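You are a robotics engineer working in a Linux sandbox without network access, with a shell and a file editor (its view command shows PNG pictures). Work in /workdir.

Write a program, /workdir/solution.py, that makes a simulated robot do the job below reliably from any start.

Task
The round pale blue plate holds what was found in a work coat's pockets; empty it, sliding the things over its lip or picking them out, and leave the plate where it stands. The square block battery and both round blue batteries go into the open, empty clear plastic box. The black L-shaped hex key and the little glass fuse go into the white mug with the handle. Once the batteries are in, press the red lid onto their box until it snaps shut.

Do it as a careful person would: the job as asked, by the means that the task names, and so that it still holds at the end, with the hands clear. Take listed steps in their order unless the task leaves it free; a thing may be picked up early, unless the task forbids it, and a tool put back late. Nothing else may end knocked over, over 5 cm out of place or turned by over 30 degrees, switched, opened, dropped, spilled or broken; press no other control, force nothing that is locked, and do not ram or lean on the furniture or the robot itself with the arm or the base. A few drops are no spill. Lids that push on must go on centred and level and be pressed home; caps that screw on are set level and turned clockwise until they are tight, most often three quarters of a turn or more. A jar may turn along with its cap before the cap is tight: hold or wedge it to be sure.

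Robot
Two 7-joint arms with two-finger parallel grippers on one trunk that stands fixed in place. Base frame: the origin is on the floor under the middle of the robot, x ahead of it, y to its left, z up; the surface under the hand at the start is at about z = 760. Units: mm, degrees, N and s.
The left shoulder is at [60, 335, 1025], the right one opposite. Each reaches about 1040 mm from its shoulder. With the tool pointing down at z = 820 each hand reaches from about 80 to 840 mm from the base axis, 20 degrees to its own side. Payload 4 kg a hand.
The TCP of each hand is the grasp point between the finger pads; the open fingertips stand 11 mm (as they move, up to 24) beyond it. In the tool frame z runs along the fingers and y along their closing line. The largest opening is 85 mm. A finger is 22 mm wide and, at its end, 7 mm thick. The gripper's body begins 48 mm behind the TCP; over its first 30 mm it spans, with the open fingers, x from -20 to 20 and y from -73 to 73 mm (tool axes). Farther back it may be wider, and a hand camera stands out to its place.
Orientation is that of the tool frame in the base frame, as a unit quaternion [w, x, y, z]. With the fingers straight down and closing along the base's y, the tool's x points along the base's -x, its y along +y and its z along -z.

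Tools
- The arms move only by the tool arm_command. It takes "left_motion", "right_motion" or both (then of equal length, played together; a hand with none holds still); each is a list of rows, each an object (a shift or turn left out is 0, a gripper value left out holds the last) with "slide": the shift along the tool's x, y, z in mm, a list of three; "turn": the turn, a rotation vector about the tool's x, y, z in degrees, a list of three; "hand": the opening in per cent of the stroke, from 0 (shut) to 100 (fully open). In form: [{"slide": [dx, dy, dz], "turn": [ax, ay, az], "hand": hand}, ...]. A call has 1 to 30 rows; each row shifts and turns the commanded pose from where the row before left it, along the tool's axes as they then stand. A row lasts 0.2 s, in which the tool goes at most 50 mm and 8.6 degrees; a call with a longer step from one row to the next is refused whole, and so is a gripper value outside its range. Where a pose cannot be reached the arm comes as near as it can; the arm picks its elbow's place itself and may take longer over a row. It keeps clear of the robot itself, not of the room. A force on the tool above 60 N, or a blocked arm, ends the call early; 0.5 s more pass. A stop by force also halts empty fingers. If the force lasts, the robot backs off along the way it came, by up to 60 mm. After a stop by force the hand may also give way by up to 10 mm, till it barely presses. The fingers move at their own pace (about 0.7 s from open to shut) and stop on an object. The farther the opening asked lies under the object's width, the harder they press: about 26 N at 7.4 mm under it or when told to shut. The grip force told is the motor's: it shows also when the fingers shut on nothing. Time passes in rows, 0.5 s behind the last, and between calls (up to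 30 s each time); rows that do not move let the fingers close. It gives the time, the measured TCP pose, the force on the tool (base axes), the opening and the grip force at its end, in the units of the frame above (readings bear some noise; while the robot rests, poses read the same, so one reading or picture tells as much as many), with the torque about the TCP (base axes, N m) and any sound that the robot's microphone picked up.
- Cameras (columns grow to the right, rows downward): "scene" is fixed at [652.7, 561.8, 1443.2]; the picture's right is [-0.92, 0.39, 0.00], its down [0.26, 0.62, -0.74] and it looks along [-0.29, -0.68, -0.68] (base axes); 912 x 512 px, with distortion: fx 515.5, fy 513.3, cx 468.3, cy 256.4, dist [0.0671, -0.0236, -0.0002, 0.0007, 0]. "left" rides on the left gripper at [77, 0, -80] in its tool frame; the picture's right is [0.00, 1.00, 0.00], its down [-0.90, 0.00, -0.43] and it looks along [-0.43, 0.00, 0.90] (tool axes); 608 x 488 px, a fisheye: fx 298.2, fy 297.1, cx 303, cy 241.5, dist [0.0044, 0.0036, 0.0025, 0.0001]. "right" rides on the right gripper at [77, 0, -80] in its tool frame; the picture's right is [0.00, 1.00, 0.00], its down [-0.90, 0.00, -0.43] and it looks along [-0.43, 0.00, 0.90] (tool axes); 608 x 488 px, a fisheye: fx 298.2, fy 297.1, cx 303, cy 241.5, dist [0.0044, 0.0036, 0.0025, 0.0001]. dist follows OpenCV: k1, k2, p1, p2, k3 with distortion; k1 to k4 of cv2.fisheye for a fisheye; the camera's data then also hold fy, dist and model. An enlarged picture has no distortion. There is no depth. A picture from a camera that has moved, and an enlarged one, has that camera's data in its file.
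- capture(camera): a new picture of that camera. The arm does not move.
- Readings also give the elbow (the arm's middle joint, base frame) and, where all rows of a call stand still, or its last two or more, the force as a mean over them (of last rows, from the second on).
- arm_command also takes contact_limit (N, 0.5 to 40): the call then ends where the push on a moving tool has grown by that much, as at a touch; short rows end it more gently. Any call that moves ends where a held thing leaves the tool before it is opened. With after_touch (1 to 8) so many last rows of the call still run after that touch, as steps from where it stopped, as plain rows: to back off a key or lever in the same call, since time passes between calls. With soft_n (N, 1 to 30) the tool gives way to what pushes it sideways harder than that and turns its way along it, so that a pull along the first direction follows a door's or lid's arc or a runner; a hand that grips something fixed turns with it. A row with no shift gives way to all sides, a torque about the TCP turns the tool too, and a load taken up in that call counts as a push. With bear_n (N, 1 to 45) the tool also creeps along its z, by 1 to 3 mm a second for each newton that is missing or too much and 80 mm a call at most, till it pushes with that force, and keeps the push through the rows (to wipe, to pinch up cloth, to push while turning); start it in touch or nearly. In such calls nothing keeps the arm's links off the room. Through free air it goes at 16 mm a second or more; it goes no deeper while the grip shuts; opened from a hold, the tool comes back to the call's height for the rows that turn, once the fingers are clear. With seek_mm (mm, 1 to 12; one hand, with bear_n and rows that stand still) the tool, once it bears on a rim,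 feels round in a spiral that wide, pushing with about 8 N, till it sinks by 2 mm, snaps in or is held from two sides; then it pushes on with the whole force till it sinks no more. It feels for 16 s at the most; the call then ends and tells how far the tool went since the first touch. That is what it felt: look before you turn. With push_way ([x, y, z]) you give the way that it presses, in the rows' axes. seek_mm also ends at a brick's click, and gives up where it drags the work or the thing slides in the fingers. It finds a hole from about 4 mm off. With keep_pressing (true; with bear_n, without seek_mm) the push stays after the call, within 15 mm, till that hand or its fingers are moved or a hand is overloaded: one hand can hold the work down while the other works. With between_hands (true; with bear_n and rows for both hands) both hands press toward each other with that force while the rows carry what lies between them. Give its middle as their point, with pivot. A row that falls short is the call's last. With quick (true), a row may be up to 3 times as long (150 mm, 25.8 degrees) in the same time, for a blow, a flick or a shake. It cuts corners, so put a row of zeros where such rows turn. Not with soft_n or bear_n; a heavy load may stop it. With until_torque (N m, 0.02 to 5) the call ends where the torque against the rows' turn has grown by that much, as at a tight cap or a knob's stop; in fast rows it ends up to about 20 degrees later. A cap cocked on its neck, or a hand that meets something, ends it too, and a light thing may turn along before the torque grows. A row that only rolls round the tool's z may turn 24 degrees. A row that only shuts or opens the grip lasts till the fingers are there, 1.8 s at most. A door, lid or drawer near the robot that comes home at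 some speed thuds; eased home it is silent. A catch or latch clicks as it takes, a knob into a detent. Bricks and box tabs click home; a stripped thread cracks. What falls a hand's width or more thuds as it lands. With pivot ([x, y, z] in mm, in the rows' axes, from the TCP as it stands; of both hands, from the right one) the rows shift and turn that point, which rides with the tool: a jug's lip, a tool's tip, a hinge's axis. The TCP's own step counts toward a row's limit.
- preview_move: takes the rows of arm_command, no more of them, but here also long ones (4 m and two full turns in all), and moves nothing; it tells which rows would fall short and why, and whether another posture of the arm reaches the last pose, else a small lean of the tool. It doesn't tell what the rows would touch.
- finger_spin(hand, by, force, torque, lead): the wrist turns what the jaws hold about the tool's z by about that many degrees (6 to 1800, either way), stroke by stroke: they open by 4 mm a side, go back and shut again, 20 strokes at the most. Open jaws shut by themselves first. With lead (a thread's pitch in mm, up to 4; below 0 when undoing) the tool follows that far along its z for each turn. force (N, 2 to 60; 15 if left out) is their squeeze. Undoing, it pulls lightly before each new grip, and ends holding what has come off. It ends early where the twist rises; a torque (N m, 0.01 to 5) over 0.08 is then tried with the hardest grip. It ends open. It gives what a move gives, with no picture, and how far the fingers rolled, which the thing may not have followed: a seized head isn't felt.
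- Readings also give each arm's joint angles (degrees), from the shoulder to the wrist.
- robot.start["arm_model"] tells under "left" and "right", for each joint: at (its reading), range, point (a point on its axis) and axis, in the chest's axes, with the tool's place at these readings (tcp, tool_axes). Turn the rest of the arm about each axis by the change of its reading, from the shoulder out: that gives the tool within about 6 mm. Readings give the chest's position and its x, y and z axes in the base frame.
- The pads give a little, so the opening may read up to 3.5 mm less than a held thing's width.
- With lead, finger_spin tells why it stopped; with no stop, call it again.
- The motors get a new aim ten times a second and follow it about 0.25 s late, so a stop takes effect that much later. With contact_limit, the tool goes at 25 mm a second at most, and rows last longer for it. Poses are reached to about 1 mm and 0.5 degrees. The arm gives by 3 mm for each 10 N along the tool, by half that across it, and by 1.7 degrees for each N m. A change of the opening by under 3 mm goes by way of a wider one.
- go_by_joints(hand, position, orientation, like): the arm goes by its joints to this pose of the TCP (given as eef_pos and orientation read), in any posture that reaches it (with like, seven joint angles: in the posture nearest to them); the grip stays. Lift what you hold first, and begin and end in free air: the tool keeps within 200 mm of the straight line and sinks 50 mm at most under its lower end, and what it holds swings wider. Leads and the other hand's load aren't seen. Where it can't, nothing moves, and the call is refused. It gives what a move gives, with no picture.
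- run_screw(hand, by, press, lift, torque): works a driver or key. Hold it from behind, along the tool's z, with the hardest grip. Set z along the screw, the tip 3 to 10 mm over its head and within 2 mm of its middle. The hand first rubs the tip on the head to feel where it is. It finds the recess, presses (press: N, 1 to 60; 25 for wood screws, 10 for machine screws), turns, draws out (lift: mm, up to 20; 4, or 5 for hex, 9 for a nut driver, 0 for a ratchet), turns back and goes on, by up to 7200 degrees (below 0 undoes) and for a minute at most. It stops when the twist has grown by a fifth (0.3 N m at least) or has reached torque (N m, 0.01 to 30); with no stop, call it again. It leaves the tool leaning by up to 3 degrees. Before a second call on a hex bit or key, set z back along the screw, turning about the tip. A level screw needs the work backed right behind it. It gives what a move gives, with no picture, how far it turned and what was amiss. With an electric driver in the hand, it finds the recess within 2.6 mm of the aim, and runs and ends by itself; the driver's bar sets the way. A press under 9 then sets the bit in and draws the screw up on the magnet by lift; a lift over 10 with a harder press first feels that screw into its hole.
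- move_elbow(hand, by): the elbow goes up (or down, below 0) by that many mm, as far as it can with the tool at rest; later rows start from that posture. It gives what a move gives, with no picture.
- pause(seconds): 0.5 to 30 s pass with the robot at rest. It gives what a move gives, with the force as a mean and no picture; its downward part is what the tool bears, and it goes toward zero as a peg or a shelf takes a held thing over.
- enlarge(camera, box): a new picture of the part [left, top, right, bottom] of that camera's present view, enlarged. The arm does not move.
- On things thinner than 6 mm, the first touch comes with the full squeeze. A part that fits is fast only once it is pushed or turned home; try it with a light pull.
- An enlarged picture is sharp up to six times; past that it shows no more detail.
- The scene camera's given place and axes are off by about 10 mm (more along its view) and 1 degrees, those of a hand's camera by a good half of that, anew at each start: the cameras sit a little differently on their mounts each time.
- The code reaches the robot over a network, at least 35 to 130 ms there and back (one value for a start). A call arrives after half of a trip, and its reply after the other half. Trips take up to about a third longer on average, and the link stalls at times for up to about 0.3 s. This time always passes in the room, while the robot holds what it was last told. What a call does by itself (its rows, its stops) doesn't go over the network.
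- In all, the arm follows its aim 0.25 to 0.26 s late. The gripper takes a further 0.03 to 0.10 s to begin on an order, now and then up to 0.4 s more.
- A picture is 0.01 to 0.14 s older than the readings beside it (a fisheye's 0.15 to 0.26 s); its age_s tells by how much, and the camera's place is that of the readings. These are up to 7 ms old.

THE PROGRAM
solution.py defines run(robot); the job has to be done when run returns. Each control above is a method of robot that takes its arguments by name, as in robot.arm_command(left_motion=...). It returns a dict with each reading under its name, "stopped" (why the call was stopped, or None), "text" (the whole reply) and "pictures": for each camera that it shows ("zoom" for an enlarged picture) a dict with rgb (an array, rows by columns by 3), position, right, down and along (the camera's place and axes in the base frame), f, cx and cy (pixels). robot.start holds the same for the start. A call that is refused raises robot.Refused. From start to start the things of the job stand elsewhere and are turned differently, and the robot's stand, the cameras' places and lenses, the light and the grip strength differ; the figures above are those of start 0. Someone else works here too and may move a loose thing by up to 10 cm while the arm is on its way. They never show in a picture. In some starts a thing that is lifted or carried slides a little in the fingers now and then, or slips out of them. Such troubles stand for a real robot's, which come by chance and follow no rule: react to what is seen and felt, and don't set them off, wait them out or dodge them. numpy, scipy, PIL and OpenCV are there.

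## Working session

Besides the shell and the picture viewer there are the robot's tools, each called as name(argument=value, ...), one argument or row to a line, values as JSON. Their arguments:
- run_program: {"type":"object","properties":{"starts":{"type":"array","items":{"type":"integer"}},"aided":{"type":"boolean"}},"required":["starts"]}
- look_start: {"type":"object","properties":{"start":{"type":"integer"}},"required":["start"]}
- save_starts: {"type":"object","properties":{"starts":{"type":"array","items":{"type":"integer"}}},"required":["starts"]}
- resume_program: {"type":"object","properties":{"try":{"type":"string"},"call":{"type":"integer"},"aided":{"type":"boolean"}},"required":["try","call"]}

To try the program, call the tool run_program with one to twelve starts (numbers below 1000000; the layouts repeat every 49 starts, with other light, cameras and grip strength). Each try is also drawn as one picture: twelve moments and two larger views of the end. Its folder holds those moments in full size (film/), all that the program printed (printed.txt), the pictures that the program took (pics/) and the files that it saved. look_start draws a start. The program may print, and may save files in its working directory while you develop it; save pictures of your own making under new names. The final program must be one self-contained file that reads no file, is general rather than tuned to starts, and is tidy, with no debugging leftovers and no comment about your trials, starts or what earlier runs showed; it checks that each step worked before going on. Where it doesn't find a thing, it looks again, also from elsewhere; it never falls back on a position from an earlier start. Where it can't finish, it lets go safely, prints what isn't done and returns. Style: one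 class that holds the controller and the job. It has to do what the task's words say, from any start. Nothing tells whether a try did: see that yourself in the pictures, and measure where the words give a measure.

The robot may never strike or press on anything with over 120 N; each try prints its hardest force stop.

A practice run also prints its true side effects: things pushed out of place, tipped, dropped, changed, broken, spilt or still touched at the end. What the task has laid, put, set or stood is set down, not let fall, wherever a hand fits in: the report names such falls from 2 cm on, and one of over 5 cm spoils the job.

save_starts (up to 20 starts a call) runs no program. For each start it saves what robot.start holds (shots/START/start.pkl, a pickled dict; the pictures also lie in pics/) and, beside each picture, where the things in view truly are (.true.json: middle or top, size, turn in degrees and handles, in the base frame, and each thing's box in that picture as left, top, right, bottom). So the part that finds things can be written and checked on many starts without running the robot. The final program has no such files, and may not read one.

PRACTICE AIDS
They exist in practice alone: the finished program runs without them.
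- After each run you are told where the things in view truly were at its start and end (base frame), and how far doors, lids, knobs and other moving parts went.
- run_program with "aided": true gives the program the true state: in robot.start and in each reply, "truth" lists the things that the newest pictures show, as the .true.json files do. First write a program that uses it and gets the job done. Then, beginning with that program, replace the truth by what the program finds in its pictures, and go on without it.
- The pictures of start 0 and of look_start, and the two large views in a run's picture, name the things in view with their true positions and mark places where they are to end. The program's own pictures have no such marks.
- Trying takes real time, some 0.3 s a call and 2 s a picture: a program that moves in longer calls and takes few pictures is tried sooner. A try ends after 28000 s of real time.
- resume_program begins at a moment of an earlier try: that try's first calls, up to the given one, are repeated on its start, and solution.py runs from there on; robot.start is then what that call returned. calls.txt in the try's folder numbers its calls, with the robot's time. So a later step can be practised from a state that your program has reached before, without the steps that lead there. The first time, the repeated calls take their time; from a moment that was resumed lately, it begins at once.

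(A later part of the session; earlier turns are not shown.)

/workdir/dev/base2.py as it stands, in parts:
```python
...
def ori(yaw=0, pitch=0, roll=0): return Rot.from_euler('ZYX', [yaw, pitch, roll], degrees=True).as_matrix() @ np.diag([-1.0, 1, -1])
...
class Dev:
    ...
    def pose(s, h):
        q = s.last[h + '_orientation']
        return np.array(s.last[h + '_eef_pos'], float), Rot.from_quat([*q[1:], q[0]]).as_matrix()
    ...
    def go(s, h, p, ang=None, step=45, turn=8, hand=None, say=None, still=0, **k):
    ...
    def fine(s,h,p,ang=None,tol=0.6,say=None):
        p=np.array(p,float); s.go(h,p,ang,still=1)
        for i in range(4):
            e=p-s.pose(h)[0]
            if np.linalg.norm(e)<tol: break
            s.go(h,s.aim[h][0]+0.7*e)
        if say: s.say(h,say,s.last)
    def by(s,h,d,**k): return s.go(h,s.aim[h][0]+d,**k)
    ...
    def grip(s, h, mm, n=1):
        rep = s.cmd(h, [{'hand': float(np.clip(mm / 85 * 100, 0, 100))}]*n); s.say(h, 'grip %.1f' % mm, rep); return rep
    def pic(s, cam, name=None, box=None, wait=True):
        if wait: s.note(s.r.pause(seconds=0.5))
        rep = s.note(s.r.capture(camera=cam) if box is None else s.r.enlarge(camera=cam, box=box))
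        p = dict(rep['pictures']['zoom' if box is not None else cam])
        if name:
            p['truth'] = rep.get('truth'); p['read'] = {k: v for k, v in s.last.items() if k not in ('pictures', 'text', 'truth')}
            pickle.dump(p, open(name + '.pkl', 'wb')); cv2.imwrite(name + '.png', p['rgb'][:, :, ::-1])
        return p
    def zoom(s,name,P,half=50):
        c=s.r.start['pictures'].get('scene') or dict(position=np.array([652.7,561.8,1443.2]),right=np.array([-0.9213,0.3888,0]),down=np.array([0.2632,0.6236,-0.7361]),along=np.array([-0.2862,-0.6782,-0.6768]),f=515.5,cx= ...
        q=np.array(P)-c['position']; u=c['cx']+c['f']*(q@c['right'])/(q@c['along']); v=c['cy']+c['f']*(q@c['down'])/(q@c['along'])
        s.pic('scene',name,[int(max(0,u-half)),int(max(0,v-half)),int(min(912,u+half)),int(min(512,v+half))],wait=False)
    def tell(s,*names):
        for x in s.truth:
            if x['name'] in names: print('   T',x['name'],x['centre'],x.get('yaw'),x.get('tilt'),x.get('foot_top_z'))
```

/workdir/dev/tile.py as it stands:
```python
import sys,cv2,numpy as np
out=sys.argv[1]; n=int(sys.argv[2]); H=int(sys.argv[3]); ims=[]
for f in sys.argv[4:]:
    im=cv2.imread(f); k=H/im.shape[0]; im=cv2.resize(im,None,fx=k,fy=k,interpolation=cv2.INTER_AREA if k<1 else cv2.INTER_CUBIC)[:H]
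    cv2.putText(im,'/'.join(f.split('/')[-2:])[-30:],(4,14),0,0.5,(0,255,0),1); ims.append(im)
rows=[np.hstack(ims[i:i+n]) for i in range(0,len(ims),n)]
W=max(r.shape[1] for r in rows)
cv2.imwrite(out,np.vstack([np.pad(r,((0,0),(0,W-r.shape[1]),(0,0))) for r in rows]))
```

resume_program(
  try="007_start0",
  call=44,
  aided=true,
)

```text
start 0: the program ran to its end; ended at 394 s after 158 calls; force stops 0; side effects: none; picture: runs/014_start0/film.png
truly, at the start (base frame, mm): block battery middle [428.0, -103.0, 788.0], turned -90.0 degrees; food box middle [490.0, 240.0, 797.0], turned -90.0 degrees; aa battery middle [378.0, -44.0, 771.0], turned -94.0 degrees; aa battery middle [347.0, -82.0, 772.0], turned -88.0 degrees; glass fuse middle [439.0, -33.0, 767.0], turned -90.0 degrees; mug middle [318.0, -305.0, 807.0], turned -30.0 degrees; hex key middle [401.0, -70.0, 767.0], turned 0.0 degrees; plate middle [397.0, -68.0, 774.0], turned -90.0 degrees; brown wire middle [279.0, -131.0, 762.0]; white wire middle [272.0, -138.0, 762.0]; black extension lead middle [451.0, 72.0, 765.0]; red wire tangle middle [258.0, -132.0, 762.0], turned -89.0 degrees; old toothbrush middle [298.0, 201.0, 771.0], turned -79.0 degrees; tweezer leaf middle [340.0, 261.0, 767.0], turned to 3.2 degrees (shut 3.0, open 0.0); lid middle [610.0, -150.0, 778.0], turned -90.0 degrees; cross bit middle [274.0, 192.0, 775.0], turned 10.0 degrees
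truly, at the end (base frame, mm): block battery middle [486.0, 204.0, 794.0], turned -177.0 degrees; food box middle [488.0, 240.0, 796.0], turned -89.0 degrees; aa battery middle [487.0, 269.0, 777.0], turned -178.0 degrees; aa battery middle [479.0, 236.0, 777.0], turned -180.0 degrees; glass fuse middle [439.0, -34.0, 767.0], turned -90.0 degrees; mug middle [318.0, -305.0, 807.0], turned -30.0 degrees; hex key middle [404.0, -61.0, 767.0], turned -4.0 degrees; plate middle [397.0, -69.0, 774.0], turned -90.0 degrees; brown wire middle [279.0, -131.0, 762.0]; white wire middle [272.0, -138.0, 762.0]; red wire tangle middle [258.0, -132.0, 762.0], turned -89.0 degrees; thin black cable middle [323.0, 50.0, 763.0]; screwdriver swivel cap middle [280.0, 67.0, 769.0], turned to 0.0 degrees (shut 0.0, open 360.0); black extension lead middle [451.0, 72.0, 765.0]; extension lead coupler middle [532.0, -21.0, 768.0], turned -57.0 degrees; precision screwdriver middle [277.0, 134.0, 772.0], turned 10.0 degrees
truly, parts that move: tweezer leaf turns from 3 (shut) to 0 (open) degrees: 3.2 at the start, 3.2 to 3.2 on the way, 3.2 at the end; screwdriver swivel cap turns from 0 (shut) to 360 (open) degrees: 0 at the start, 0 to 0 on the way, 0 at the end
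long 14 15 2 z0 0.4 [w 5.5 g 24 z 0.3 Fz 1] up 5.5 5.5/24/0/774 5.5/24/1/773 5.5/24/1/773
long 14 8 2 z0 0.1 [w 1.7 g 19 z 3.4 Fz 9] up 2.1 2.1/0/0/764
long 14 25 2 z0 0.2 [w 5.7 g 24 z 0.3 Fz 1] up 5.7 5.7/24/0/773 5.7/24/0/773 5.7/24/1/773
long 14 15 0 z0 -0.0 [w 5.7 g 23 z 0.1 Fz -1] up 5.7 5.7/24/1/774 5.7/24/1/774 5.7/24/1/773
long 14 15 3.5 z0 -0.1 [w 5.4 g 24 z 0.1 Fz 0] up 5.4 5.4/24/0/774 5.4/24/0/773 5.4/24/1/773
long 14 20 2 z0 0.1 [w 5.6 g 24 z 0.3 Fz 0] up 5.6 5.6/24/0/775 5.6/24/0/774 5.6/23/1/774
long 14 12 2 z0 -0.2 [w 5.5 g 24 z 0.1 Fz 1] up 5.5 5.5/23/0/774 5.5/24/0/774 5.5/24/0/774
long 14 25 2 z0 -0.1 [w 5.4 g 24 z -0.0 Fz -1] up 5.4 5.4/23/0/773 5.4/24/0/773 5.4/24/1/773
long 14 8 2 z0 -0.2 [w 5.2 g 23 z 0.9 Fz 3] up 2.3 2.3/0/0/764
long 14 20 2 z0 0.2 [w 5.6 g 24 z 0.3 Fz 0] up 5.6 5.6/24/0/774 5.6/24/0/774 5.6/24/0/774
long 14 15 2 z0 -0.1 [w 5.5 g 24 z 0.1 Fz 0] up 5.5 5.5/24/0/774 5.5/24/0/774 5.5/24/1/773
long 14 12 2 z0 -0.1 [w 5.7 g 24 z 0.1 Fz 0] up 5.7 5.7/25/0/774 5.7/24/0/774 5.7/24/1/773
```

```bash
cd /workdir
cat > dev/e10.py <<'E'
def run(robot):
    d = Dev(robot)
    box=np.array([488,240,827.]); mug=np.array([303,-296,855.])
    h='right'
    def pick(xy,yaw,pitch,ask):
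        R=ori(yaw,pitch); p=np.r_[xy,764.3+11*abs(np.sin(np.radians(pitch)))]-24*R[:,2]
        d.go(h,p+[0,0,60],(yaw,pitch),hand=15); d.fine(h,p+[0,0,9]); d.by(h,[0,0,-13],step=1,contact_limit=2.5,say='down %.1f'%p[2]); d.grip(h,ask)
        d.by(h,[0,0,20],step=7); d.by(h,[0,0,110],step=25,say='up')
    pick([439,-31],-90,20,3); d.pic(h,'fuse_held'); d.tell('glass fuse')
    d.go(h,[*mug[:2],915],(-90,0)); d.fine(h,[*mug[:2],850]); d.go(h,[*mug[:2],825],step=3,contact_limit=2.5,say='mug'); d.by(h,[0,0,2]); d.tell('glass fuse'); d.grip(h,9.5); d.go(h,[*mug[:2],930],step=15); d.tell('glass fuse')
    d.go(h,[400,-85,930],(-180,20))
    pick([353.5+13,-85.2],-180,20,2); d.pic(h,'key_held'); d.tell('hex key')
    d.by(h,[0,0,80]); ang=(-100,-55); R=ori(*ang)
    k=np.array([np.cos(np.radians(20)),0,np.sin(np.radians(20))]); corner=np.array([-11,0,24.])
    root=corner+2.5*np.array([k[2],0,-k[0]]); mid=root+k*55+np.array([0,-15,0])*-1
    d.go(h,mug+[0,0,65]-R@mid,ang); d.pic(h,'key_over'); d.zoom('z_key2',mug+[0,0,60],80); d.tell('hex key','mug'); print(d.last['right_joint angles'])
    t=[x for x in d.truth if x['name']=='hex key'][0]['centre']; e=np.r_[mug[:2]-t[:2],0]; print('corr',e)
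    if np.linalg.norm(e)<40:
        d.by(h,e*0.8); d.by(h,[0,0,-70],step=10); d.by(h,[0,0,-60],step=3,contact_limit=3,say='keydown'); d.pic(h,'key_down'); d.zoom('z_key3',mug+[0,0,10],60); d.tell('hex key')
        d.grip(h,14); d.by(h,[0,0,20]-40*R[:,2],step=10); d.by(h,[0,0,100]); d.go(h,mug+[77,0,100],(0,0)); d.pic(h,'key_in'); d.tell('hex key','glass fuse','mug')
    d.go(h,[350,-400,1100],(0,0))
    h='left'
    d.go(h,[500,100,1000],(0,0)); d.go(h,[566.5,-150,900],(90,0),hand=26); d.fine(h,[566.5,-150,815])
    d.go(h,[566.5,-150,803],step=1,contact_limit=2.5,say='lid down'); d.grip(h,0)
    d.by(h,[0,0,30],step=5); d.by(h,[0,0,100],step=15,say='up'); d.pic(h,'lid_d'); d.tell('lid')
    t=[x for x in d.truth if x['name']=='lid'][0]; off=np.array(t['centre'])-d.pose(h)[0]; print(off)
    p=box-off; d.go(h,[*p[:2],930],(91,0)); d.fine(h,[*p[:2],890]); d.pic(h,'lid_e'); d.zoom('z_lid0',box,80); d.tell('lid','food box')
    d.by(h,[0,0,-45],step=1,contact_limit=3,say='lid on'); d.pic(h,'lid_f'); d.zoom('z_lid1',box,80); d.tell('lid','food box')
    d.grip(h,24); d.by(h,[0,0,30],step=10); d.go(h,box+[60,0,110],(0,0),hand=0); d.pic(h,'lid_g'); d.tell('lid','food box')
    d.go(h,box+[0,0,45]); d.by(h,[0,0,-25],step=1,contact_limit=3,say='touch')
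    for i in range(8):
        r=d.by(h,[0,0,-2],step=1,say='press'); d.tell('lid')
        if r['left_wrist_force'][2]>40: break
    print(r['text'][-400:])
    d.by(h,[0,0,40],step=10); d.go(h,box+[60,0,110]); d.pic(h,'lid_h'); d.tell('lid','food box'); d.go(h,[380,380,1100]); d.zoom('z_lid2',box,80)
E
cat dev/base2.py dev/e10.py > solution.py
```

```text
(no output)
```

resume_program(
  try="007_start0",
  call=44,
  aided=true,
)

```text
start 0: the program ran to its end; ended at 204 s after 92 calls; force stops 0; side effects: none; picture: runs/015_start0/film.png
truly, at the start (base frame, mm): block battery middle [428.0, -103.0, 788.0], turned -90.0 degrees; food box middle [490.0, 240.0, 797.0], turned -90.0 degrees; aa battery middle [378.0, -44.0, 771.0], turned -94.0 degrees; aa battery middle [347.0, -82.0, 772.0], turned -88.0 degrees; glass fuse middle [439.0, -33.0, 767.0], turned -90.0 degrees; mug middle [318.0, -305.0, 807.0], turned -30.0 degrees; hex key middle [401.0, -70.0, 767.0], turned 0.0 degrees; plate middle [397.0, -68.0, 774.0], turned -90.0 degrees; brown wire middle [279.0, -131.0, 762.0]; white wire middle [272.0, -138.0, 762.0]; black extension lead middle [451.0, 72.0, 765.0]; red wire tangle middle [258.0, -132.0, 762.0], turned -89.0 degrees; old toothbrush middle [298.0, 201.0, 771.0], turned -79.0 degrees; tweezer leaf middle [340.0, 261.0, 767.0], turned to 3.2 degrees (shut 3.0, open 0.0); lid middle [610.0, -150.0, 778.0], turned -90.0 degrees; cross bit middle [274.0, 192.0, 775.0], turned 10.0 degrees
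truly, at the end (base frame, mm): block battery middle [486.0, 204.0, 794.0], turned -177.0 degrees; food box middle [488.0, 240.0, 796.0], turned -89.0 degrees; aa battery middle [487.0, 269.0, 777.0], turned -178.0 degrees; aa battery middle [479.0, 236.0, 777.0], turned -180.0 degrees; mug middle [318.0, -305.0, 807.0], turned -30.0 degrees; hex key middle [296.0, -304.0, 809.0], turned 81.0 degrees; sensor ribbon middle [361.0, 403.0, 775.0]; battery bracket middle [389.0, 371.0, 770.0], turned -90.0 degrees; battery plug middle [388.0, 368.0, 769.0], turned to -0.0 degrees (shut 0.0, open 80.0); sensor ribbon plug middle [389.0, 362.0, 770.0], turned -90.0 degrees; flex bracket middle [386.0, 338.0, 770.0], turned -90.0 degrees; flex bracket screw middle [389.0, 340.0, 769.0], turned -90.0 degrees; board flex cable middle [343.0, 349.0, 770.0], turned -90.0 degrees; phone battery middle [345.0, 347.0, 768.0], turned -90.0 degrees; screen flex cable middle [344.0, 328.0, 770.0], turned -90.0 degrees; opened phone middle [357.0, 347.0, 767.0], turned -90.0 degrees
truly, parts that move: tweezer leaf turns from 3 (shut) to 0 (open) degrees: 3.2 at the start, 3.2 to 3.2 on the way, 3.2 at the end; screwdriver swivel cap turns from 0 (shut) to 360 (open) degrees: 0 at the start, 0 to 0 on the way, 0 at the end; kitchen scale tare button slides from 0 (shut) to 2 (open) mm: -0 at the start, -0 to -0 on the way, -0 at the end; battery plug turns from 0 (shut) to 80 (open) degrees: -0 at the start, -0 to -0 on the way, -0 at the end
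 0 [895.0, 900.0]
   T mug [318.0, -305.0, 807.0] -30.0 0 [760.0, 855.0]
   T hex key [273.0, -293.0, 932.0] 77.0 75 [885.0, 978.0]
[40.7, 28.6, -9.0, 111.0, 28.0, 92.6, 17.0]
corr [30. -3.  0.]
r keydown [ 313.9 -286.8  860.2] F [-0.1, 0.9, -0.4] w 5.4 g 23.9 t 124.0 stopped in row 18 (right hand): the force on the tool changed by as mu
   T hex key [297.0, -294.0, 813.0] 81.0 74 [767.0, 859.0]
r grip 14.0 [ 314.  -285.9  860.3] F [0.4, 0.7, 0.0] w 13.9 g 0.1 t 126.3 
   T glass fuse [287.0, -305.0, 770.0] -109.0 30 [766.0, 774.0]
   T mug [318.0, -305.0, 807.0] -30.0 0 [760.0, 855.0]
   T hex key [296.0, -304.0, 809.0] 81.0 61 [766.0, 852.0]
l lid down [ 567.2 -150.2  806.6] F [0.2, 0.8, 1.6] w 26.3 g 0.1 t 149.8 stopped in row 13 (left hand): the force on the tool changed by as muc
l grip 0.0 [ 567.1 -150.2  806.7] F [0.4, 0.1, 0.2] w 0.0 g 18.7 t 150.9 
l up [ 567.5 -150.6  938.2] F [-0.4, -0.1, -0.6] w 0.0 g 18.3 t 154.7 
   T lid [607.0, -150.0, 778.0] -90.0 0 [770.0, 787.0]
[  39.8    0.6 -160.5]
   T food box [488.0, 240.0, 796.0] -89.0 0 [766.0, 827.0]
l lid on [448.6 238.4 850.4] F [-0.3, -0.4, 0.9] w 0.0 g 18.0 t 176.1 stopped in row 13 (left hand): the force on the tool changed by as muc
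   T food box [488.0, 240.0, 796.0] -89.0 0 [766.0, 827.0]
l grip 24.0 [449.8 237.9 850.5] F [1.4, -1.0, -0.5] w 24.2 g 0.0 t 178.6 
   T food box [488.0, 240.0, 796.0] -89.0 0 [766.0, 827.0]
l touch [488.8 240.4 846.2] F [-0.2, -0.6, 0.3] w 0.0 g 21.1 t 190.4 
l press [488.2 239.6 844.3] F [-0.5, -1.1, -0.8] w 0.0 g 21.0 t 191.4 
l press [488.6 239.7 842.2] F [-0.2, -0.3, -0.2] w 0.0 g 21.4 t 192.4 
l press [488.  240.6 840.9] F [0.2, 0.1, -0.4] w 0.0 g 20.9 t 193.4 
l press [487.9 239.9 838.8] F [-0.4, -0.2, 0.2] w 0.0 g 21.1 t 194.3 
l press [487.9 239.9 836.8] F [-0.5, 0.8, 0.1] w 0.0 g 20.9 t 195.3 
l press [488.4 239.7 834. ] F [0.8, -0.8, -0.6] w 0.0 g 21.4 t 196.3 
l press [488.9 239.7 832.5] F [-0.3, -0.5, 0.0] w 0.0 g 20.8 t 197.2 
l press [488.4 239.9 830.1] F [-0.7, 0.3, 0.6] w 0.0 g 21.1 t 198.2 
0.0, 0.001, 1.0, -0.003]
right_wrist_force: [-0.2, 0.0, 0.9]
right_torque: [0.0, -0.02, 0.0]
right_width: 13.9
right_gripper_force: 0.0
right_joint angles: [-94.1, 17.3, -101.0, 97.3, 17.3, 86.3, 171.4]
right_elbow: [38.7, -449.2, 1430.1]
left joints allow a turn about the tool's z of: [70.0, -360.0]
chest position: [0.1, 0.1, 1024.8]
chest axes: [[1.0, 0.0, 0.0], [0.0, 1.0, 0.0], [0.0, 0.0, 1.0]]
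   T food box [488.0, 240.0, 796.0] -89.0 0 [766.0, 827.0]
```

```bash
cd /workdir; cd $(ls -d runs/* | tail -1); pwd; cut -c1-125 printed.txt | head -36; python3 ../../dev/tile.py ../../view/a.png 4 330 fuse_held.png key_held.png key_over.png key_down.png z_key3.png key_in.png lid_e.png lid_f.png z_lid1.png lid_g.png lid_h.png z_lid2.png
```

```text
/workdir/runs/015_start0
r down 790.6 [439.3 -38.5 790.7] F [0.6, 0.1, -0.2] w 15.1 g 0.0 t 81.8 stopped in row 12 (right hand): the force on the tool
r grip 3.0 [439.3 -38.5 790.8] F [-0.1, -0.7, -0.2] w 6.5 g 8.6 t 82.8 
r up [438.  -40.  921.7] F [-0.6, 0.6, -0.3] w 5.5 g 9.1 t 85.5 
   T glass fuse [438.0, -34.0, 897.0] -89.0 8 [894.0, 901.0]
r mug [ 303.3 -296.9  833.4] F [0.4, -0.2, -0.1] w 5.5 g 8.6 t 93.0 stopped in row 8 (right hand): the force on the tool chan
   T glass fuse [303.0, -300.0, 811.0] -89.0 21 [802.0, 819.0]
r grip 9.5 [ 302.6 -297.4  834.9] F [-0.1, 0.0, -0.5] w 10.0 g 0.1 t 95.0 
   T glass fuse [287.0, -305.0, 770.0] -109.0 30 [766.0, 774.0]
r down 790.6 [357.8 -83.6 790.9] F [-0.1, -0.2, 1.6] w 14.9 g 0.1 t 106.4 stopped in row 12 (right hand): the force on the to
r grip 2.0 [358.8 -83.8 791. ] F [0.4, -1.1, 1.2] w 5.4 g 23.4 t 107.4 
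r up [356.9 -82.5 922.5] F [0.1, 1.0, -0.2] w 5.4 g 23.8 t 110.2 
   T hex key [400.0, -68.0, 898.0] -1.0 0 [895.0, 900.0]
   T mug [318.0, -305.0, 807.0] -30.0 0 [760.0, 855.0]
   T hex key [273.0, -293.0, 932.0] 77.0 75 [885.0, 978.0]
[40.7, 28.6, -9.0, 111.0, 28.0, 92.6, 17.0]
corr [30. -3.  0.]
r keydown [ 313.9 -286.8  860.2] F [-0.1, 0.9, -0.4] w 5.4 g 23.9 t 124.0 stopped in row 18 (right hand): the force on the to
   T hex key [297.0, -294.0, 813.0] 81.0 74 [767.0, 859.0]
r grip 14.0 [ 314.  -285.9  860.3] F [0.4, 0.7, 0.0] w 13.9 g 0.1 t 126.3 
   T glass fuse [287.0, -305.0, 770.0] -109.0 30 [766.0, 774.0]
   T mug [318.0, -305.0, 807.0] -30.0 0 [760.0, 855.0]
   T hex key [296.0, -304.0, 809.0] 81.0 61 [766.0, 852.0]
l lid down [ 567.2 -150.2  806.6] F [0.2, 0.8, 1.6] w 26.3 g 0.1 t 149.8 stopped in row 13 (left hand): the force on the tool
l grip 0.0 [ 567.1 -150.2  806.7] F [0.4, 0.1, 0.2] w 0.0 g 18.7 t 150.9 
l up [ 567.5 -150.6  938.2] F [-0.4, -0.1, -0.6] w 0.0 g 18.3 t 154.7 
   T lid [607.0, -150.0, 778.0] -90.0 0 [770.0, 787.0]
[  39.8    0.6 -160.5]
   T food box [488.0, 240.0, 796.0] -89.0 0 [766.0, 827.0]
l lid on [448.6 238.4 850.4] F [-0.3, -0.4, 0.9] w 0.0 g 18.0 t 176.1 stopped in row 13 (left hand): the force on the tool ch
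   T food box [488.0, 240.0, 796.0] -89.0 0 [766.0, 827.0]
l grip 24.0 [449.8 237.9 850.5] F [1.4, -1.0, -0.5] w 24.2 g 0.0 t 178.6 
   T food box [488.0, 240.0, 796.0] -89.0 0 [766.0, 827.0]
l touch [488.8 240.4 846.2] F [-0.2, -0.6, 0.3] w 0.0 g 21.1 t 190.4 
l press [488.2 239.6 844.3] F [-0.5, -1.1, -0.8] w 0.0 g 21.0 t 191.4 
l press [488.6 239.7 842.2] F [-0.2, -0.3, -0.2] w 0.0 g 21.4 t 192.4 
l press [488.  240.6 840.9] F [0.2, 0.1, -0.4] w 0.0 g 20.9 t 193.4 
```

View /workdir/view/a.png

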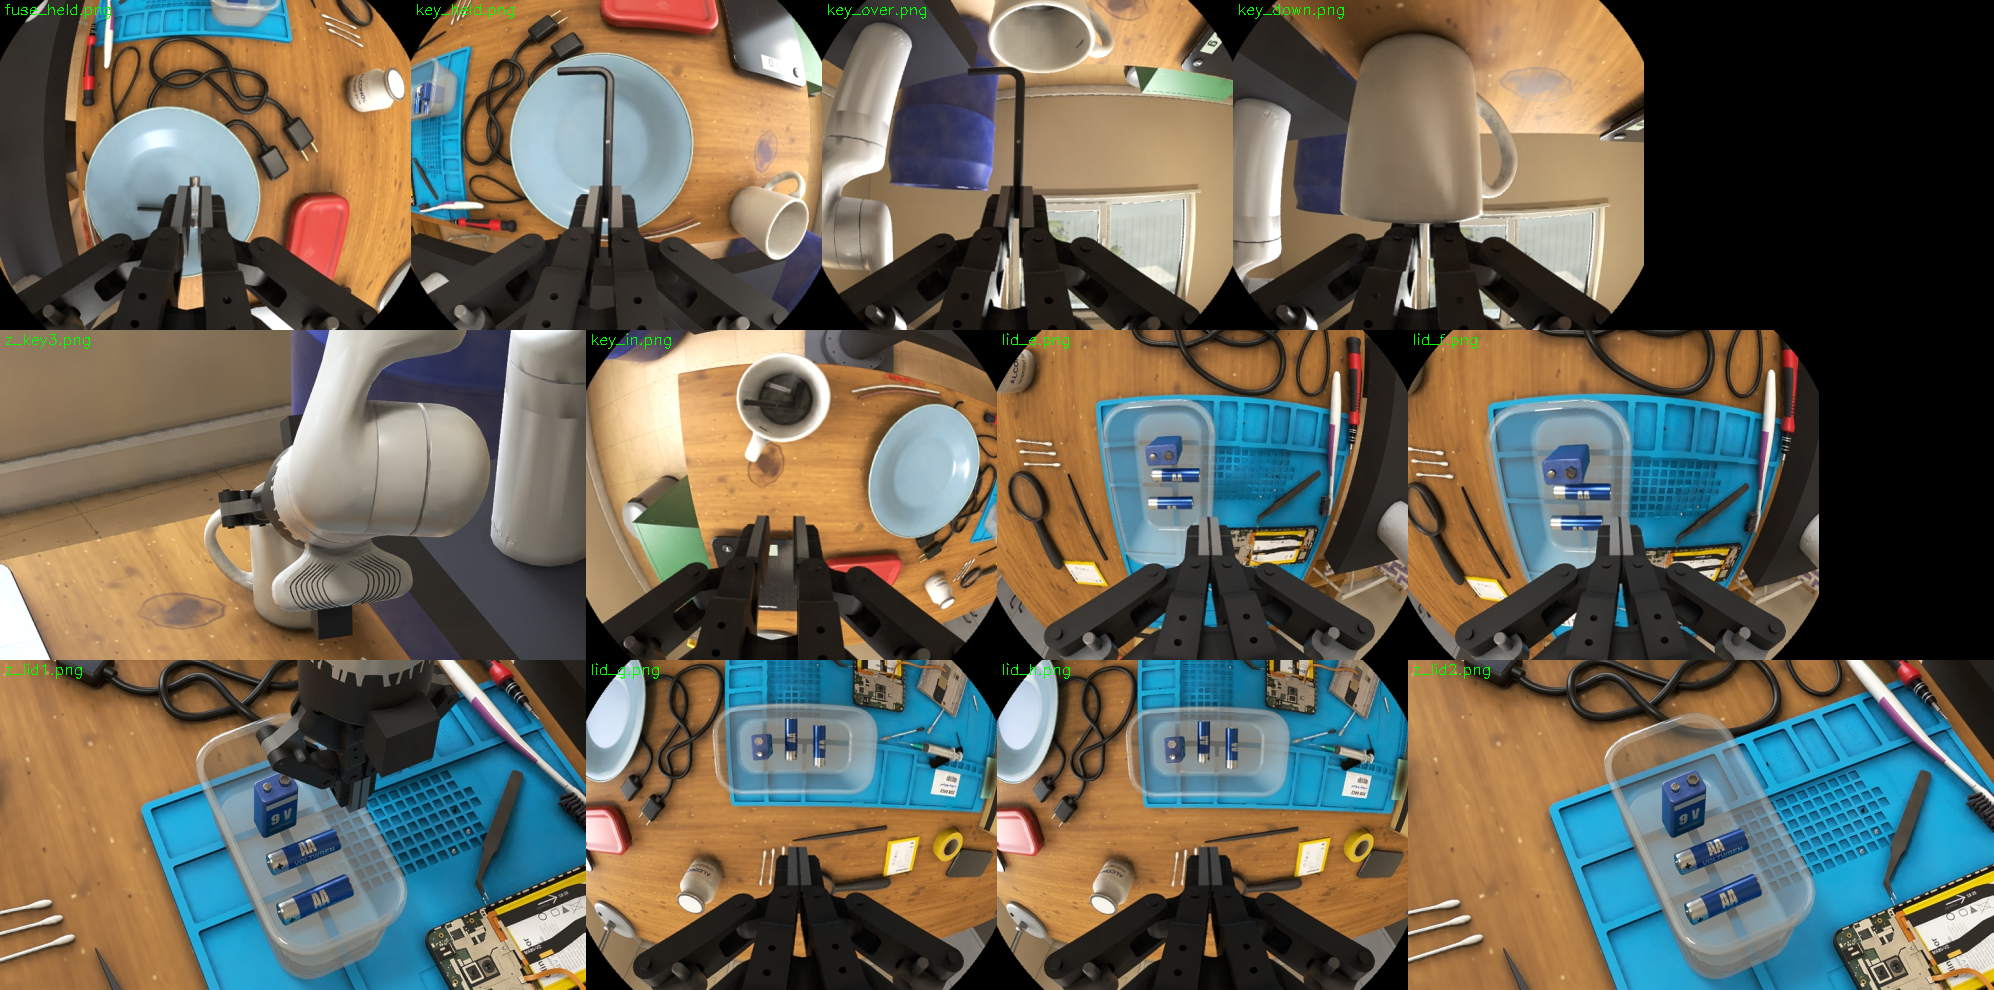

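```bash
cd /workdir; ls; ls dev runs
```

```text
dev
pics
runs
shots
solution.py
start0
view
dev:
base.py
base2.py
cal0.py
cal1.py
e1.py
e10.py
e2.py
e3.py
e4.py
e5.py
e6.py
e7.py
e8.py
e9.py
mont.py
tile.py

runs:
003_start0
004_start0
005_start0
006_start0
007_start0
008_start0
009_start0
010_start0
011_start0
012_start0
013_start0
014_start0
015_start0
```

```bash
cd /workdir; cat dev/base2.py; cat dev/e10.py; cat dev/cal0.py; cat dev/tile.py
```

```text
import numpy as np, cv2, pickle, os, sys
from scipy.spatial.transform import Rotation as Rot
np.set_printoptions(precision=1, suppress=True)
def ori(yaw=0, pitch=0, roll=0): return Rot.from_euler('ZYX', [yaw, pitch, roll], degrees=True).as_matrix() @ np.diag([-1.0, 1, -1])
def tip(w): return 11+13*np.sqrt(max(0,1-(w/85)**2))
class Dev:
    def __init__(s, robot):
        s.r = robot; s.last = dict(robot.start); s.truth = robot.start.get('truth'); s.aim={}; s.ang={}
        for h in ('left','right'):
            s.aim[h]=s.pose(h); a=Rot.from_matrix(s.aim[h][1]@np.diag([-1.0,1,-1])).as_euler('ZYX',degrees=True)
            if h=='right' and a[0]>90: a[0]-=360
            if h=='left' and a[0]<-90: a[0]+=360
            s.ang[h]=a
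    def note(s, rep):
        s.last.update(rep)
        if rep.get('truth'): s.truth = rep['truth']
        for l in rep['text'].split('\n'):
            if 'sound' in l or 'heard' in l or 'click' in l: print('   >>',l)
        return rep
    def pose(s, h):
        q = s.last[h + '_orientation']
        return np.array(s.last[h + '_eef_pos'], float), Rot.from_quat([*q[1:], q[0]]).as_matrix()
    def cmd(s, h, rows, **k): return s.note(s.r.arm_command(**{h + '_motion': rows}, **k))
    def go(s, h, p, ang=None, step=45, turn=8, hand=None, say=None, still=0, **k):
        p = np.array(p, float); p0,R0=s.aim[h]; a0=s.ang[h]; a1=a0 if ang is None else np.r_[ang,0,0][:3].astype(float)
        n = max(1, int(np.ceil(max(np.linalg.norm(p - p0) / step, np.linalg.norm(a1-a0) / turn))))
        rows=[]; Rc=R0
        for i in range(1,n+1):
            Rn=ori(*(a0+(a1-a0)*i/n)); row={'slide':(Rc.T@(p-p0)/n).tolist(),'turn':Rot.from_matrix(Rc.T@Rn).as_rotvec(degrees=True).tolist()}
            if hand is not None: row['hand']=float(hand/.85)
            rows.append(row); Rc=Rn
        rows+=[{}]*still
        for i in range(0, len(rows), 30):
            rep = s.cmd(h, rows[i:i + 30], **k)
            if rep['stopped']: break
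        s.ang[h]=a1; s.aim[h]=(p,Rc)
        if rep['stopped'] or np.linalg.norm(s.pose(h)[0]-p)>6: s.aim[h]=(s.pose(h)[0],Rc); say=say or 'short'
        if say: s.say(h, say, rep)
        return rep
    def fine(s,h,p,ang=None,tol=0.6,say=None):
        p=np.array(p,float); s.go(h,p,ang,still=1)
        for i in range(4):
            e=p-s.pose(h)[0]
            if np.linalg.norm(e)<tol: break
            s.go(h,s.aim[h][0]+0.7*e)
        if say: s.say(h,say,s.last)
    def by(s,h,d,**k): return s.go(h,s.aim[h][0]+d,**k)
    def say(s, h, tag, rep):
        p, Rn = s.pose(h)
        print(h[0], tag, p, 'F', rep.get(h + '_wrist_force'), 'w', rep.get(h + '_width'), 'g', rep.get(h + '_gripper_force'), 't', rep.get('time_s'), (rep.get('stopped') or '')[:70])
    def grip(s, h, mm, n=1):
        rep = s.cmd(h, [{'hand': float(np.clip(mm / 85 * 100, 0, 100))}]*n); s.say(h, 'grip %.1f' % mm, rep); return rep
    def pic(s, cam, name=None, box=None, wait=True):
        if wait: s.note(s.r.pause(seconds=0.5))
        rep = s.note(s.r.capture(camera=cam) if box is None else s.r.enlarge(camera=cam, box=box))
        p = dict(rep['pictures']['zoom' if box is not None else cam])
        if name:
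            p['truth'] = rep.get('truth'); p['read'] = {k: v for k, v in s.last.items() if k not in ('pictures', 'text', 'truth')}
            pickle.dump(p, open(name + '.pkl', 'wb')); cv2.imwrite(name + '.png', p['rgb'][:, :, ::-1])
        return p
    def zoom(s,name,P,half=50):
        c=s.r.start['pictures'].get('scene') or dict(position=np.array([652.7,561.8,1443.2]),right=np.array([-0.9213,0.3888,0]),down=np.array([0.2632,0.6236,-0.7361]),along=np.array([-0.2862,-0.6782,-0.6768]),f=515.5,cx=468.3,cy=256.4)
        q=np.array(P)-c['position']; u=c['cx']+c['f']*(q@c['right'])/(q@c['along']); v=c['cy']+c['f']*(q@c['down'])/(q@c['along'])
        s.pic('scene',name,[int(max(0,u-half)),int(max(0,v-half)),int(min(912,u+half)),int(min(512,v+half))],wait=False)
    def tell(s,*names):
        for x in s.truth:
            if x['name'] in names: print('   T',x['name'],x['centre'],x.get('yaw'),x.get('tilt'),x.get('foot_top_z'))
def run(robot):
    d = Dev(robot)
    box=np.array([488,240,827.]); mug=np.array([303,-296,855.])
    h='right'
    def pick(xy,yaw,pitch,ask):
        R=ori(yaw,pitch); p=np.r_[xy,764.3+11*abs(np.sin(np.radians(pitch)))]-24*R[:,2]
        d.go(h,p+[0,0,60],(yaw,pitch),hand=15); d.fine(h,p+[0,0,9]); d.by(h,[0,0,-13],step=1,contact_limit=2.5,say='down %.1f'%p[2]); d.grip(h,ask)
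        d.by(h,[0,0,20],step=7); d.by(h,[0,0,110],step=25,say='up')
    pick([439,-31],-90,20,3); d.pic(h,'fuse_held'); d.tell('glass fuse')
    d.go(h,[*mug[:2],915],(-90,0)); d.fine(h,[*mug[:2],850]); d.go(h,[*mug[:2],825],step=3,contact_limit=2.5,say='mug'); d.by(h,[0,0,2]); d.tell('glass fuse'); d.grip(h,9.5); d.go(h,[*mug[:2],930],step=15); d.tell('glass fuse')
    d.go(h,[400,-85,930],(-180,20))
    pick([353.5+13,-85.2],-180,20,2); d.pic(h,'key_held'); d.tell('hex key')
    d.by(h,[0,0,80]); ang=(-100,-55); R=ori(*ang)
    k=np.array([np.cos(np.radians(20)),0,np.sin(np.radians(20))]); corner=np.array([-11,0,24.])
    root=corner+2.5*np.array([k[2],0,-k[0]]); mid=root+k*55+np.array([0,-15,0])*-1
    d.go(h,mug+[0,0,65]-R@mid,ang); d.pic(h,'key_over'); d.zoom('z_key2',mug+[0,0,60],80); d.tell('hex key','mug'); print(d.last['right_joint angles'])
    t=[x for x in d.truth if x['name']=='hex key'][0]['centre']; e=np.r_[mug[:2]-t[:2],0]; print('corr',e)
    if np.linalg.norm(e)<40:
        d.by(h,e*0.8); d.by(h,[0,0,-70],step=10); d.by(h,[0,0,-60],step=3,contact_limit=3,say='keydown'); d.pic(h,'key_down'); d.zoom('z_key3',mug+[0,0,10],60); d.tell('hex key')
        d.grip(h,14); d.by(h,[0,0,20]-40*R[:,2],step=10); d.by(h,[0,0,100]); d.go(h,mug+[77,0,100],(0,0)); d.pic(h,'key_in'); d.tell('hex key','glass fuse','mug')
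    d.go(h,[350,-400,1100],(0,0))
    h='left'
    d.go(h,[500,100,1000],(0,0)); d.go(h,[566.5,-150,900],(90,0),hand=26); d.fine(h,[566.5,-150,815])
    d.go(h,[566.5,-150,803],step=1,contact_limit=2.5,say='lid down'); d.grip(h,0)
    d.by(h,[0,0,30],step=5); d.by(h,[0,0,100],step=15,say='up'); d.pic(h,'lid_d'); d.tell('lid')
    t=[x for x in d.truth if x['name']=='lid'][0]; off=np.array(t['centre'])-d.pose(h)[0]; print(off)
    p=box-off; d.go(h,[*p[:2],930],(91,0)); d.fine(h,[*p[:2],890]); d.pic(h,'lid_e'); d.zoom('z_lid0',box,80); d.tell('lid','food box')
    d.by(h,[0,0,-45],step=1,contact_limit=3,say='lid on'); d.pic(h,'lid_f'); d.zoom('z_lid1',box,80); d.tell('lid','food box')
    d.grip(h,24); d.by(h,[0,0,30],step=10); d.go(h,box+[60,0,110],(0,0),hand=0); d.pic(h,'lid_g'); d.tell('lid','food box')
    d.go(h,box+[0,0,45]); d.by(h,[0,0,-25],step=1,contact_limit=3,say='touch')
    for i in range(8):
        r=d.by(h,[0,0,-2],step=1,say='press'); d.tell('lid')
        if r['left_wrist_force'][2]>40: break
    print(r['text'][-400:])
    d.by(h,[0,0,40],step=10); d.go(h,box+[60,0,110]); d.pic(h,'lid_h'); d.tell('lid','food box'); d.go(h,[380,380,1100]); d.zoom('z_lid2',box,80)
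import pickle,numpy as np,cv2,sys,time
from scipy.optimize import least_squares
from scipy.spatial.transform import Rotation as Rot
np.set_printoptions(precision=2,suppress=True)
class View:
    def __init__(s,p):
        s.rgb=p['rgb']; s.p0=np.array(p['position'],float); s.R0=np.stack([p['right'],p['down'],p['along']],1)
        s.f=np.array([p['f'],p.get('fy',p['f'])]); s.c=np.array([p['cx'],p['cy']]); s.k=np.array(p['dist'])
        s.set(np.zeros(9))
    def set(s,x):
        s.p=s.p0+s.R0@x[:3]; s.R=s.R0@Rot.from_rotvec(x[3:6],degrees=True).as_matrix(); s.ff=s.f*(1+x[6]/100); s.cc=s.c+x[7:9]
    def proj(s,P):
        q=(P-s.p)@s.R; r=np.hypot(q[...,0],q[...,1])+1e-9; t=np.arctan2(r,q[...,2]); t2=t*t; k=s.k
        d=t*(1+t2*(k[0]+t2*(k[1]+t2*(k[2]+t2*k[3]))))
        return q[...,:2]*(d/r)[...,None]*s.ff+s.cc
    def rays(s,uv):
        m=(uv-s.cc)/s.ff; d=np.linalg.norm(m,axis=-1)+1e-9; t=d.copy(); k=s.k
        for _ in range(6): t2=t*t; t=d/(1+t2*(k[0]+t2*(k[1]+t2*(k[2]+t2*k[3]))))
        return np.concatenate([m*(np.sin(t)/d)[...,None],np.cos(t)[...,None]],-1)@s.R.T
def calib(V,c,free=6):
    res=1.0; n=600
    g=np.stack(np.meshgrid(np.arange(n),np.arange(n)),-1)*res+c[:2]-n*res/2
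    P=np.concatenate([g,np.full((n,n,1),c[2])],-1)
    sift=cv2.SIFT_create(1500,contrastThreshold=0.015); F=[]
    for v in V:
        uv=v.proj(P).astype(np.float32); im=cv2.remap(cv2.cvtColor(v.rgb,cv2.COLOR_RGB2GRAY),uv[...,0],uv[...,1],cv2.INTER_CUBIC)
        m=((uv[...,1]<280)|((uv[...,1]<400)&(abs(uv[...,0]-303)<85)))&(uv[...,1]>8)&(np.linalg.norm(uv-v.c,axis=-1)<290)
        k,d=sift.detectAndCompute(im,m.astype(np.uint8))
        xy=np.array([a.pt for a in k])*res+c[:2]-n*res/2
        F.append((xy,d,v.proj(np.c_[xy,np.full(len(xy),c[2])])))
    M=[]
    bf=cv2.BFMatcher()
    for i in range(len(V)):
        for j in range(i):
            mm=[(a.queryIdx,a.trainIdx) for a,b in bf.knnMatch(F[i][1],F[j][1],2) if a.distance<0.75*b.distance]
            mm=np.array(mm); ok=np.linalg.norm(F[i][0][mm[:,0]]-F[j][0][mm[:,1]],axis=1)<35
            M.append((i,j,F[i][2][mm[ok,0]],F[j][2][mm[ok,1]]))
    print([len(m[2]) for m in M])
    def full(x): return np.r_[x,np.zeros(9-len(x))]
    def geo(x):
        for v in V: v.set(full(x))
        out=[];Z=[]
        for i,j,a,b in M:
            ra,rb=V[i].rays(a),V[j].rays(b); t=V[j].p-V[i].p
            nrm=np.cross(ra,rb); s2=(nrm**2).sum(1)
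            e=nrm@t/np.sqrt((np.cross(t,ra)**2).sum(1)+(np.cross(t,rb)**2).sum(1))
            out.append(e*298)
            la=(np.cross(t,rb)*nrm).sum(1)/s2; Z.append(V[i].p+la[:,None]*ra)
        return np.concatenate(out),np.concatenate(Z)
    x=np.zeros(free)
    for fs in (2,0.3):
        r=least_squares(lambda x:np.r_[geo(x)[0],x/np.array([6,6,6,.6,.6,.6,1,3,3])[:free]*0.3],x,loss='cauchy',f_scale=fs); x=r.x
    e,Z=geo(x); ok=abs(e)<0.5
    h,b=np.histogram(Z[ok,2],np.arange(750,775,1.0))
    J=r.jac; sd=np.sqrt(np.diag(np.linalg.inv(J.T@J)))*0.25
    print('x',x,'sd',sd,'med',np.median(abs(e)).round(3),'z hist',h)
    return x
if __name__=='__main__':
  for h,c in (('right',[430,-150,760]),('left',[480,200,760])):
    V=[View(pickle.load(open(f'runs/005_start0/cal_{h}{i}.pkl','rb'))) for i in range(7)]
    t=time.time(); calib(V,np.array(c,float)); print(time.time()-t); 
    for v in V: v.set(np.zeros(9))
    calib(V,np.array(c,float),9)
    for sub in ([0,1,2,3],[0,1,3],[0,1,3,5]):
        for v in V: v.set(np.zeros(9))
        calib([V[i] for i in sub],np.array(c,float))
import sys,cv2,numpy as np
out=sys.argv[1]; n=int(sys.argv[2]); H=int(sys.argv[3]); ims=[]
for f in sys.argv[4:]:
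    im=cv2.imread(f); k=H/im.shape[0]; im=cv2.resize(im,None,fx=k,fy=k,interpolation=cv2.INTER_AREA if k<1 else cv2.INTER_CUBIC)[:H]
    cv2.putText(im,'/'.join(f.split('/')[-2:])[-30:],(4,14),0,0.5,(0,255,0),1); ims.append(im)
rows=[np.hstack(ims[i:i+n]) for i in range(0,len(ims),n)]
W=max(r.shape[1] for r in rows)
cv2.imwrite(out,np.vstack([np.pad(r,((0,0),(0,W-r.shape[1]),(0,0))) for r in rows]))
```

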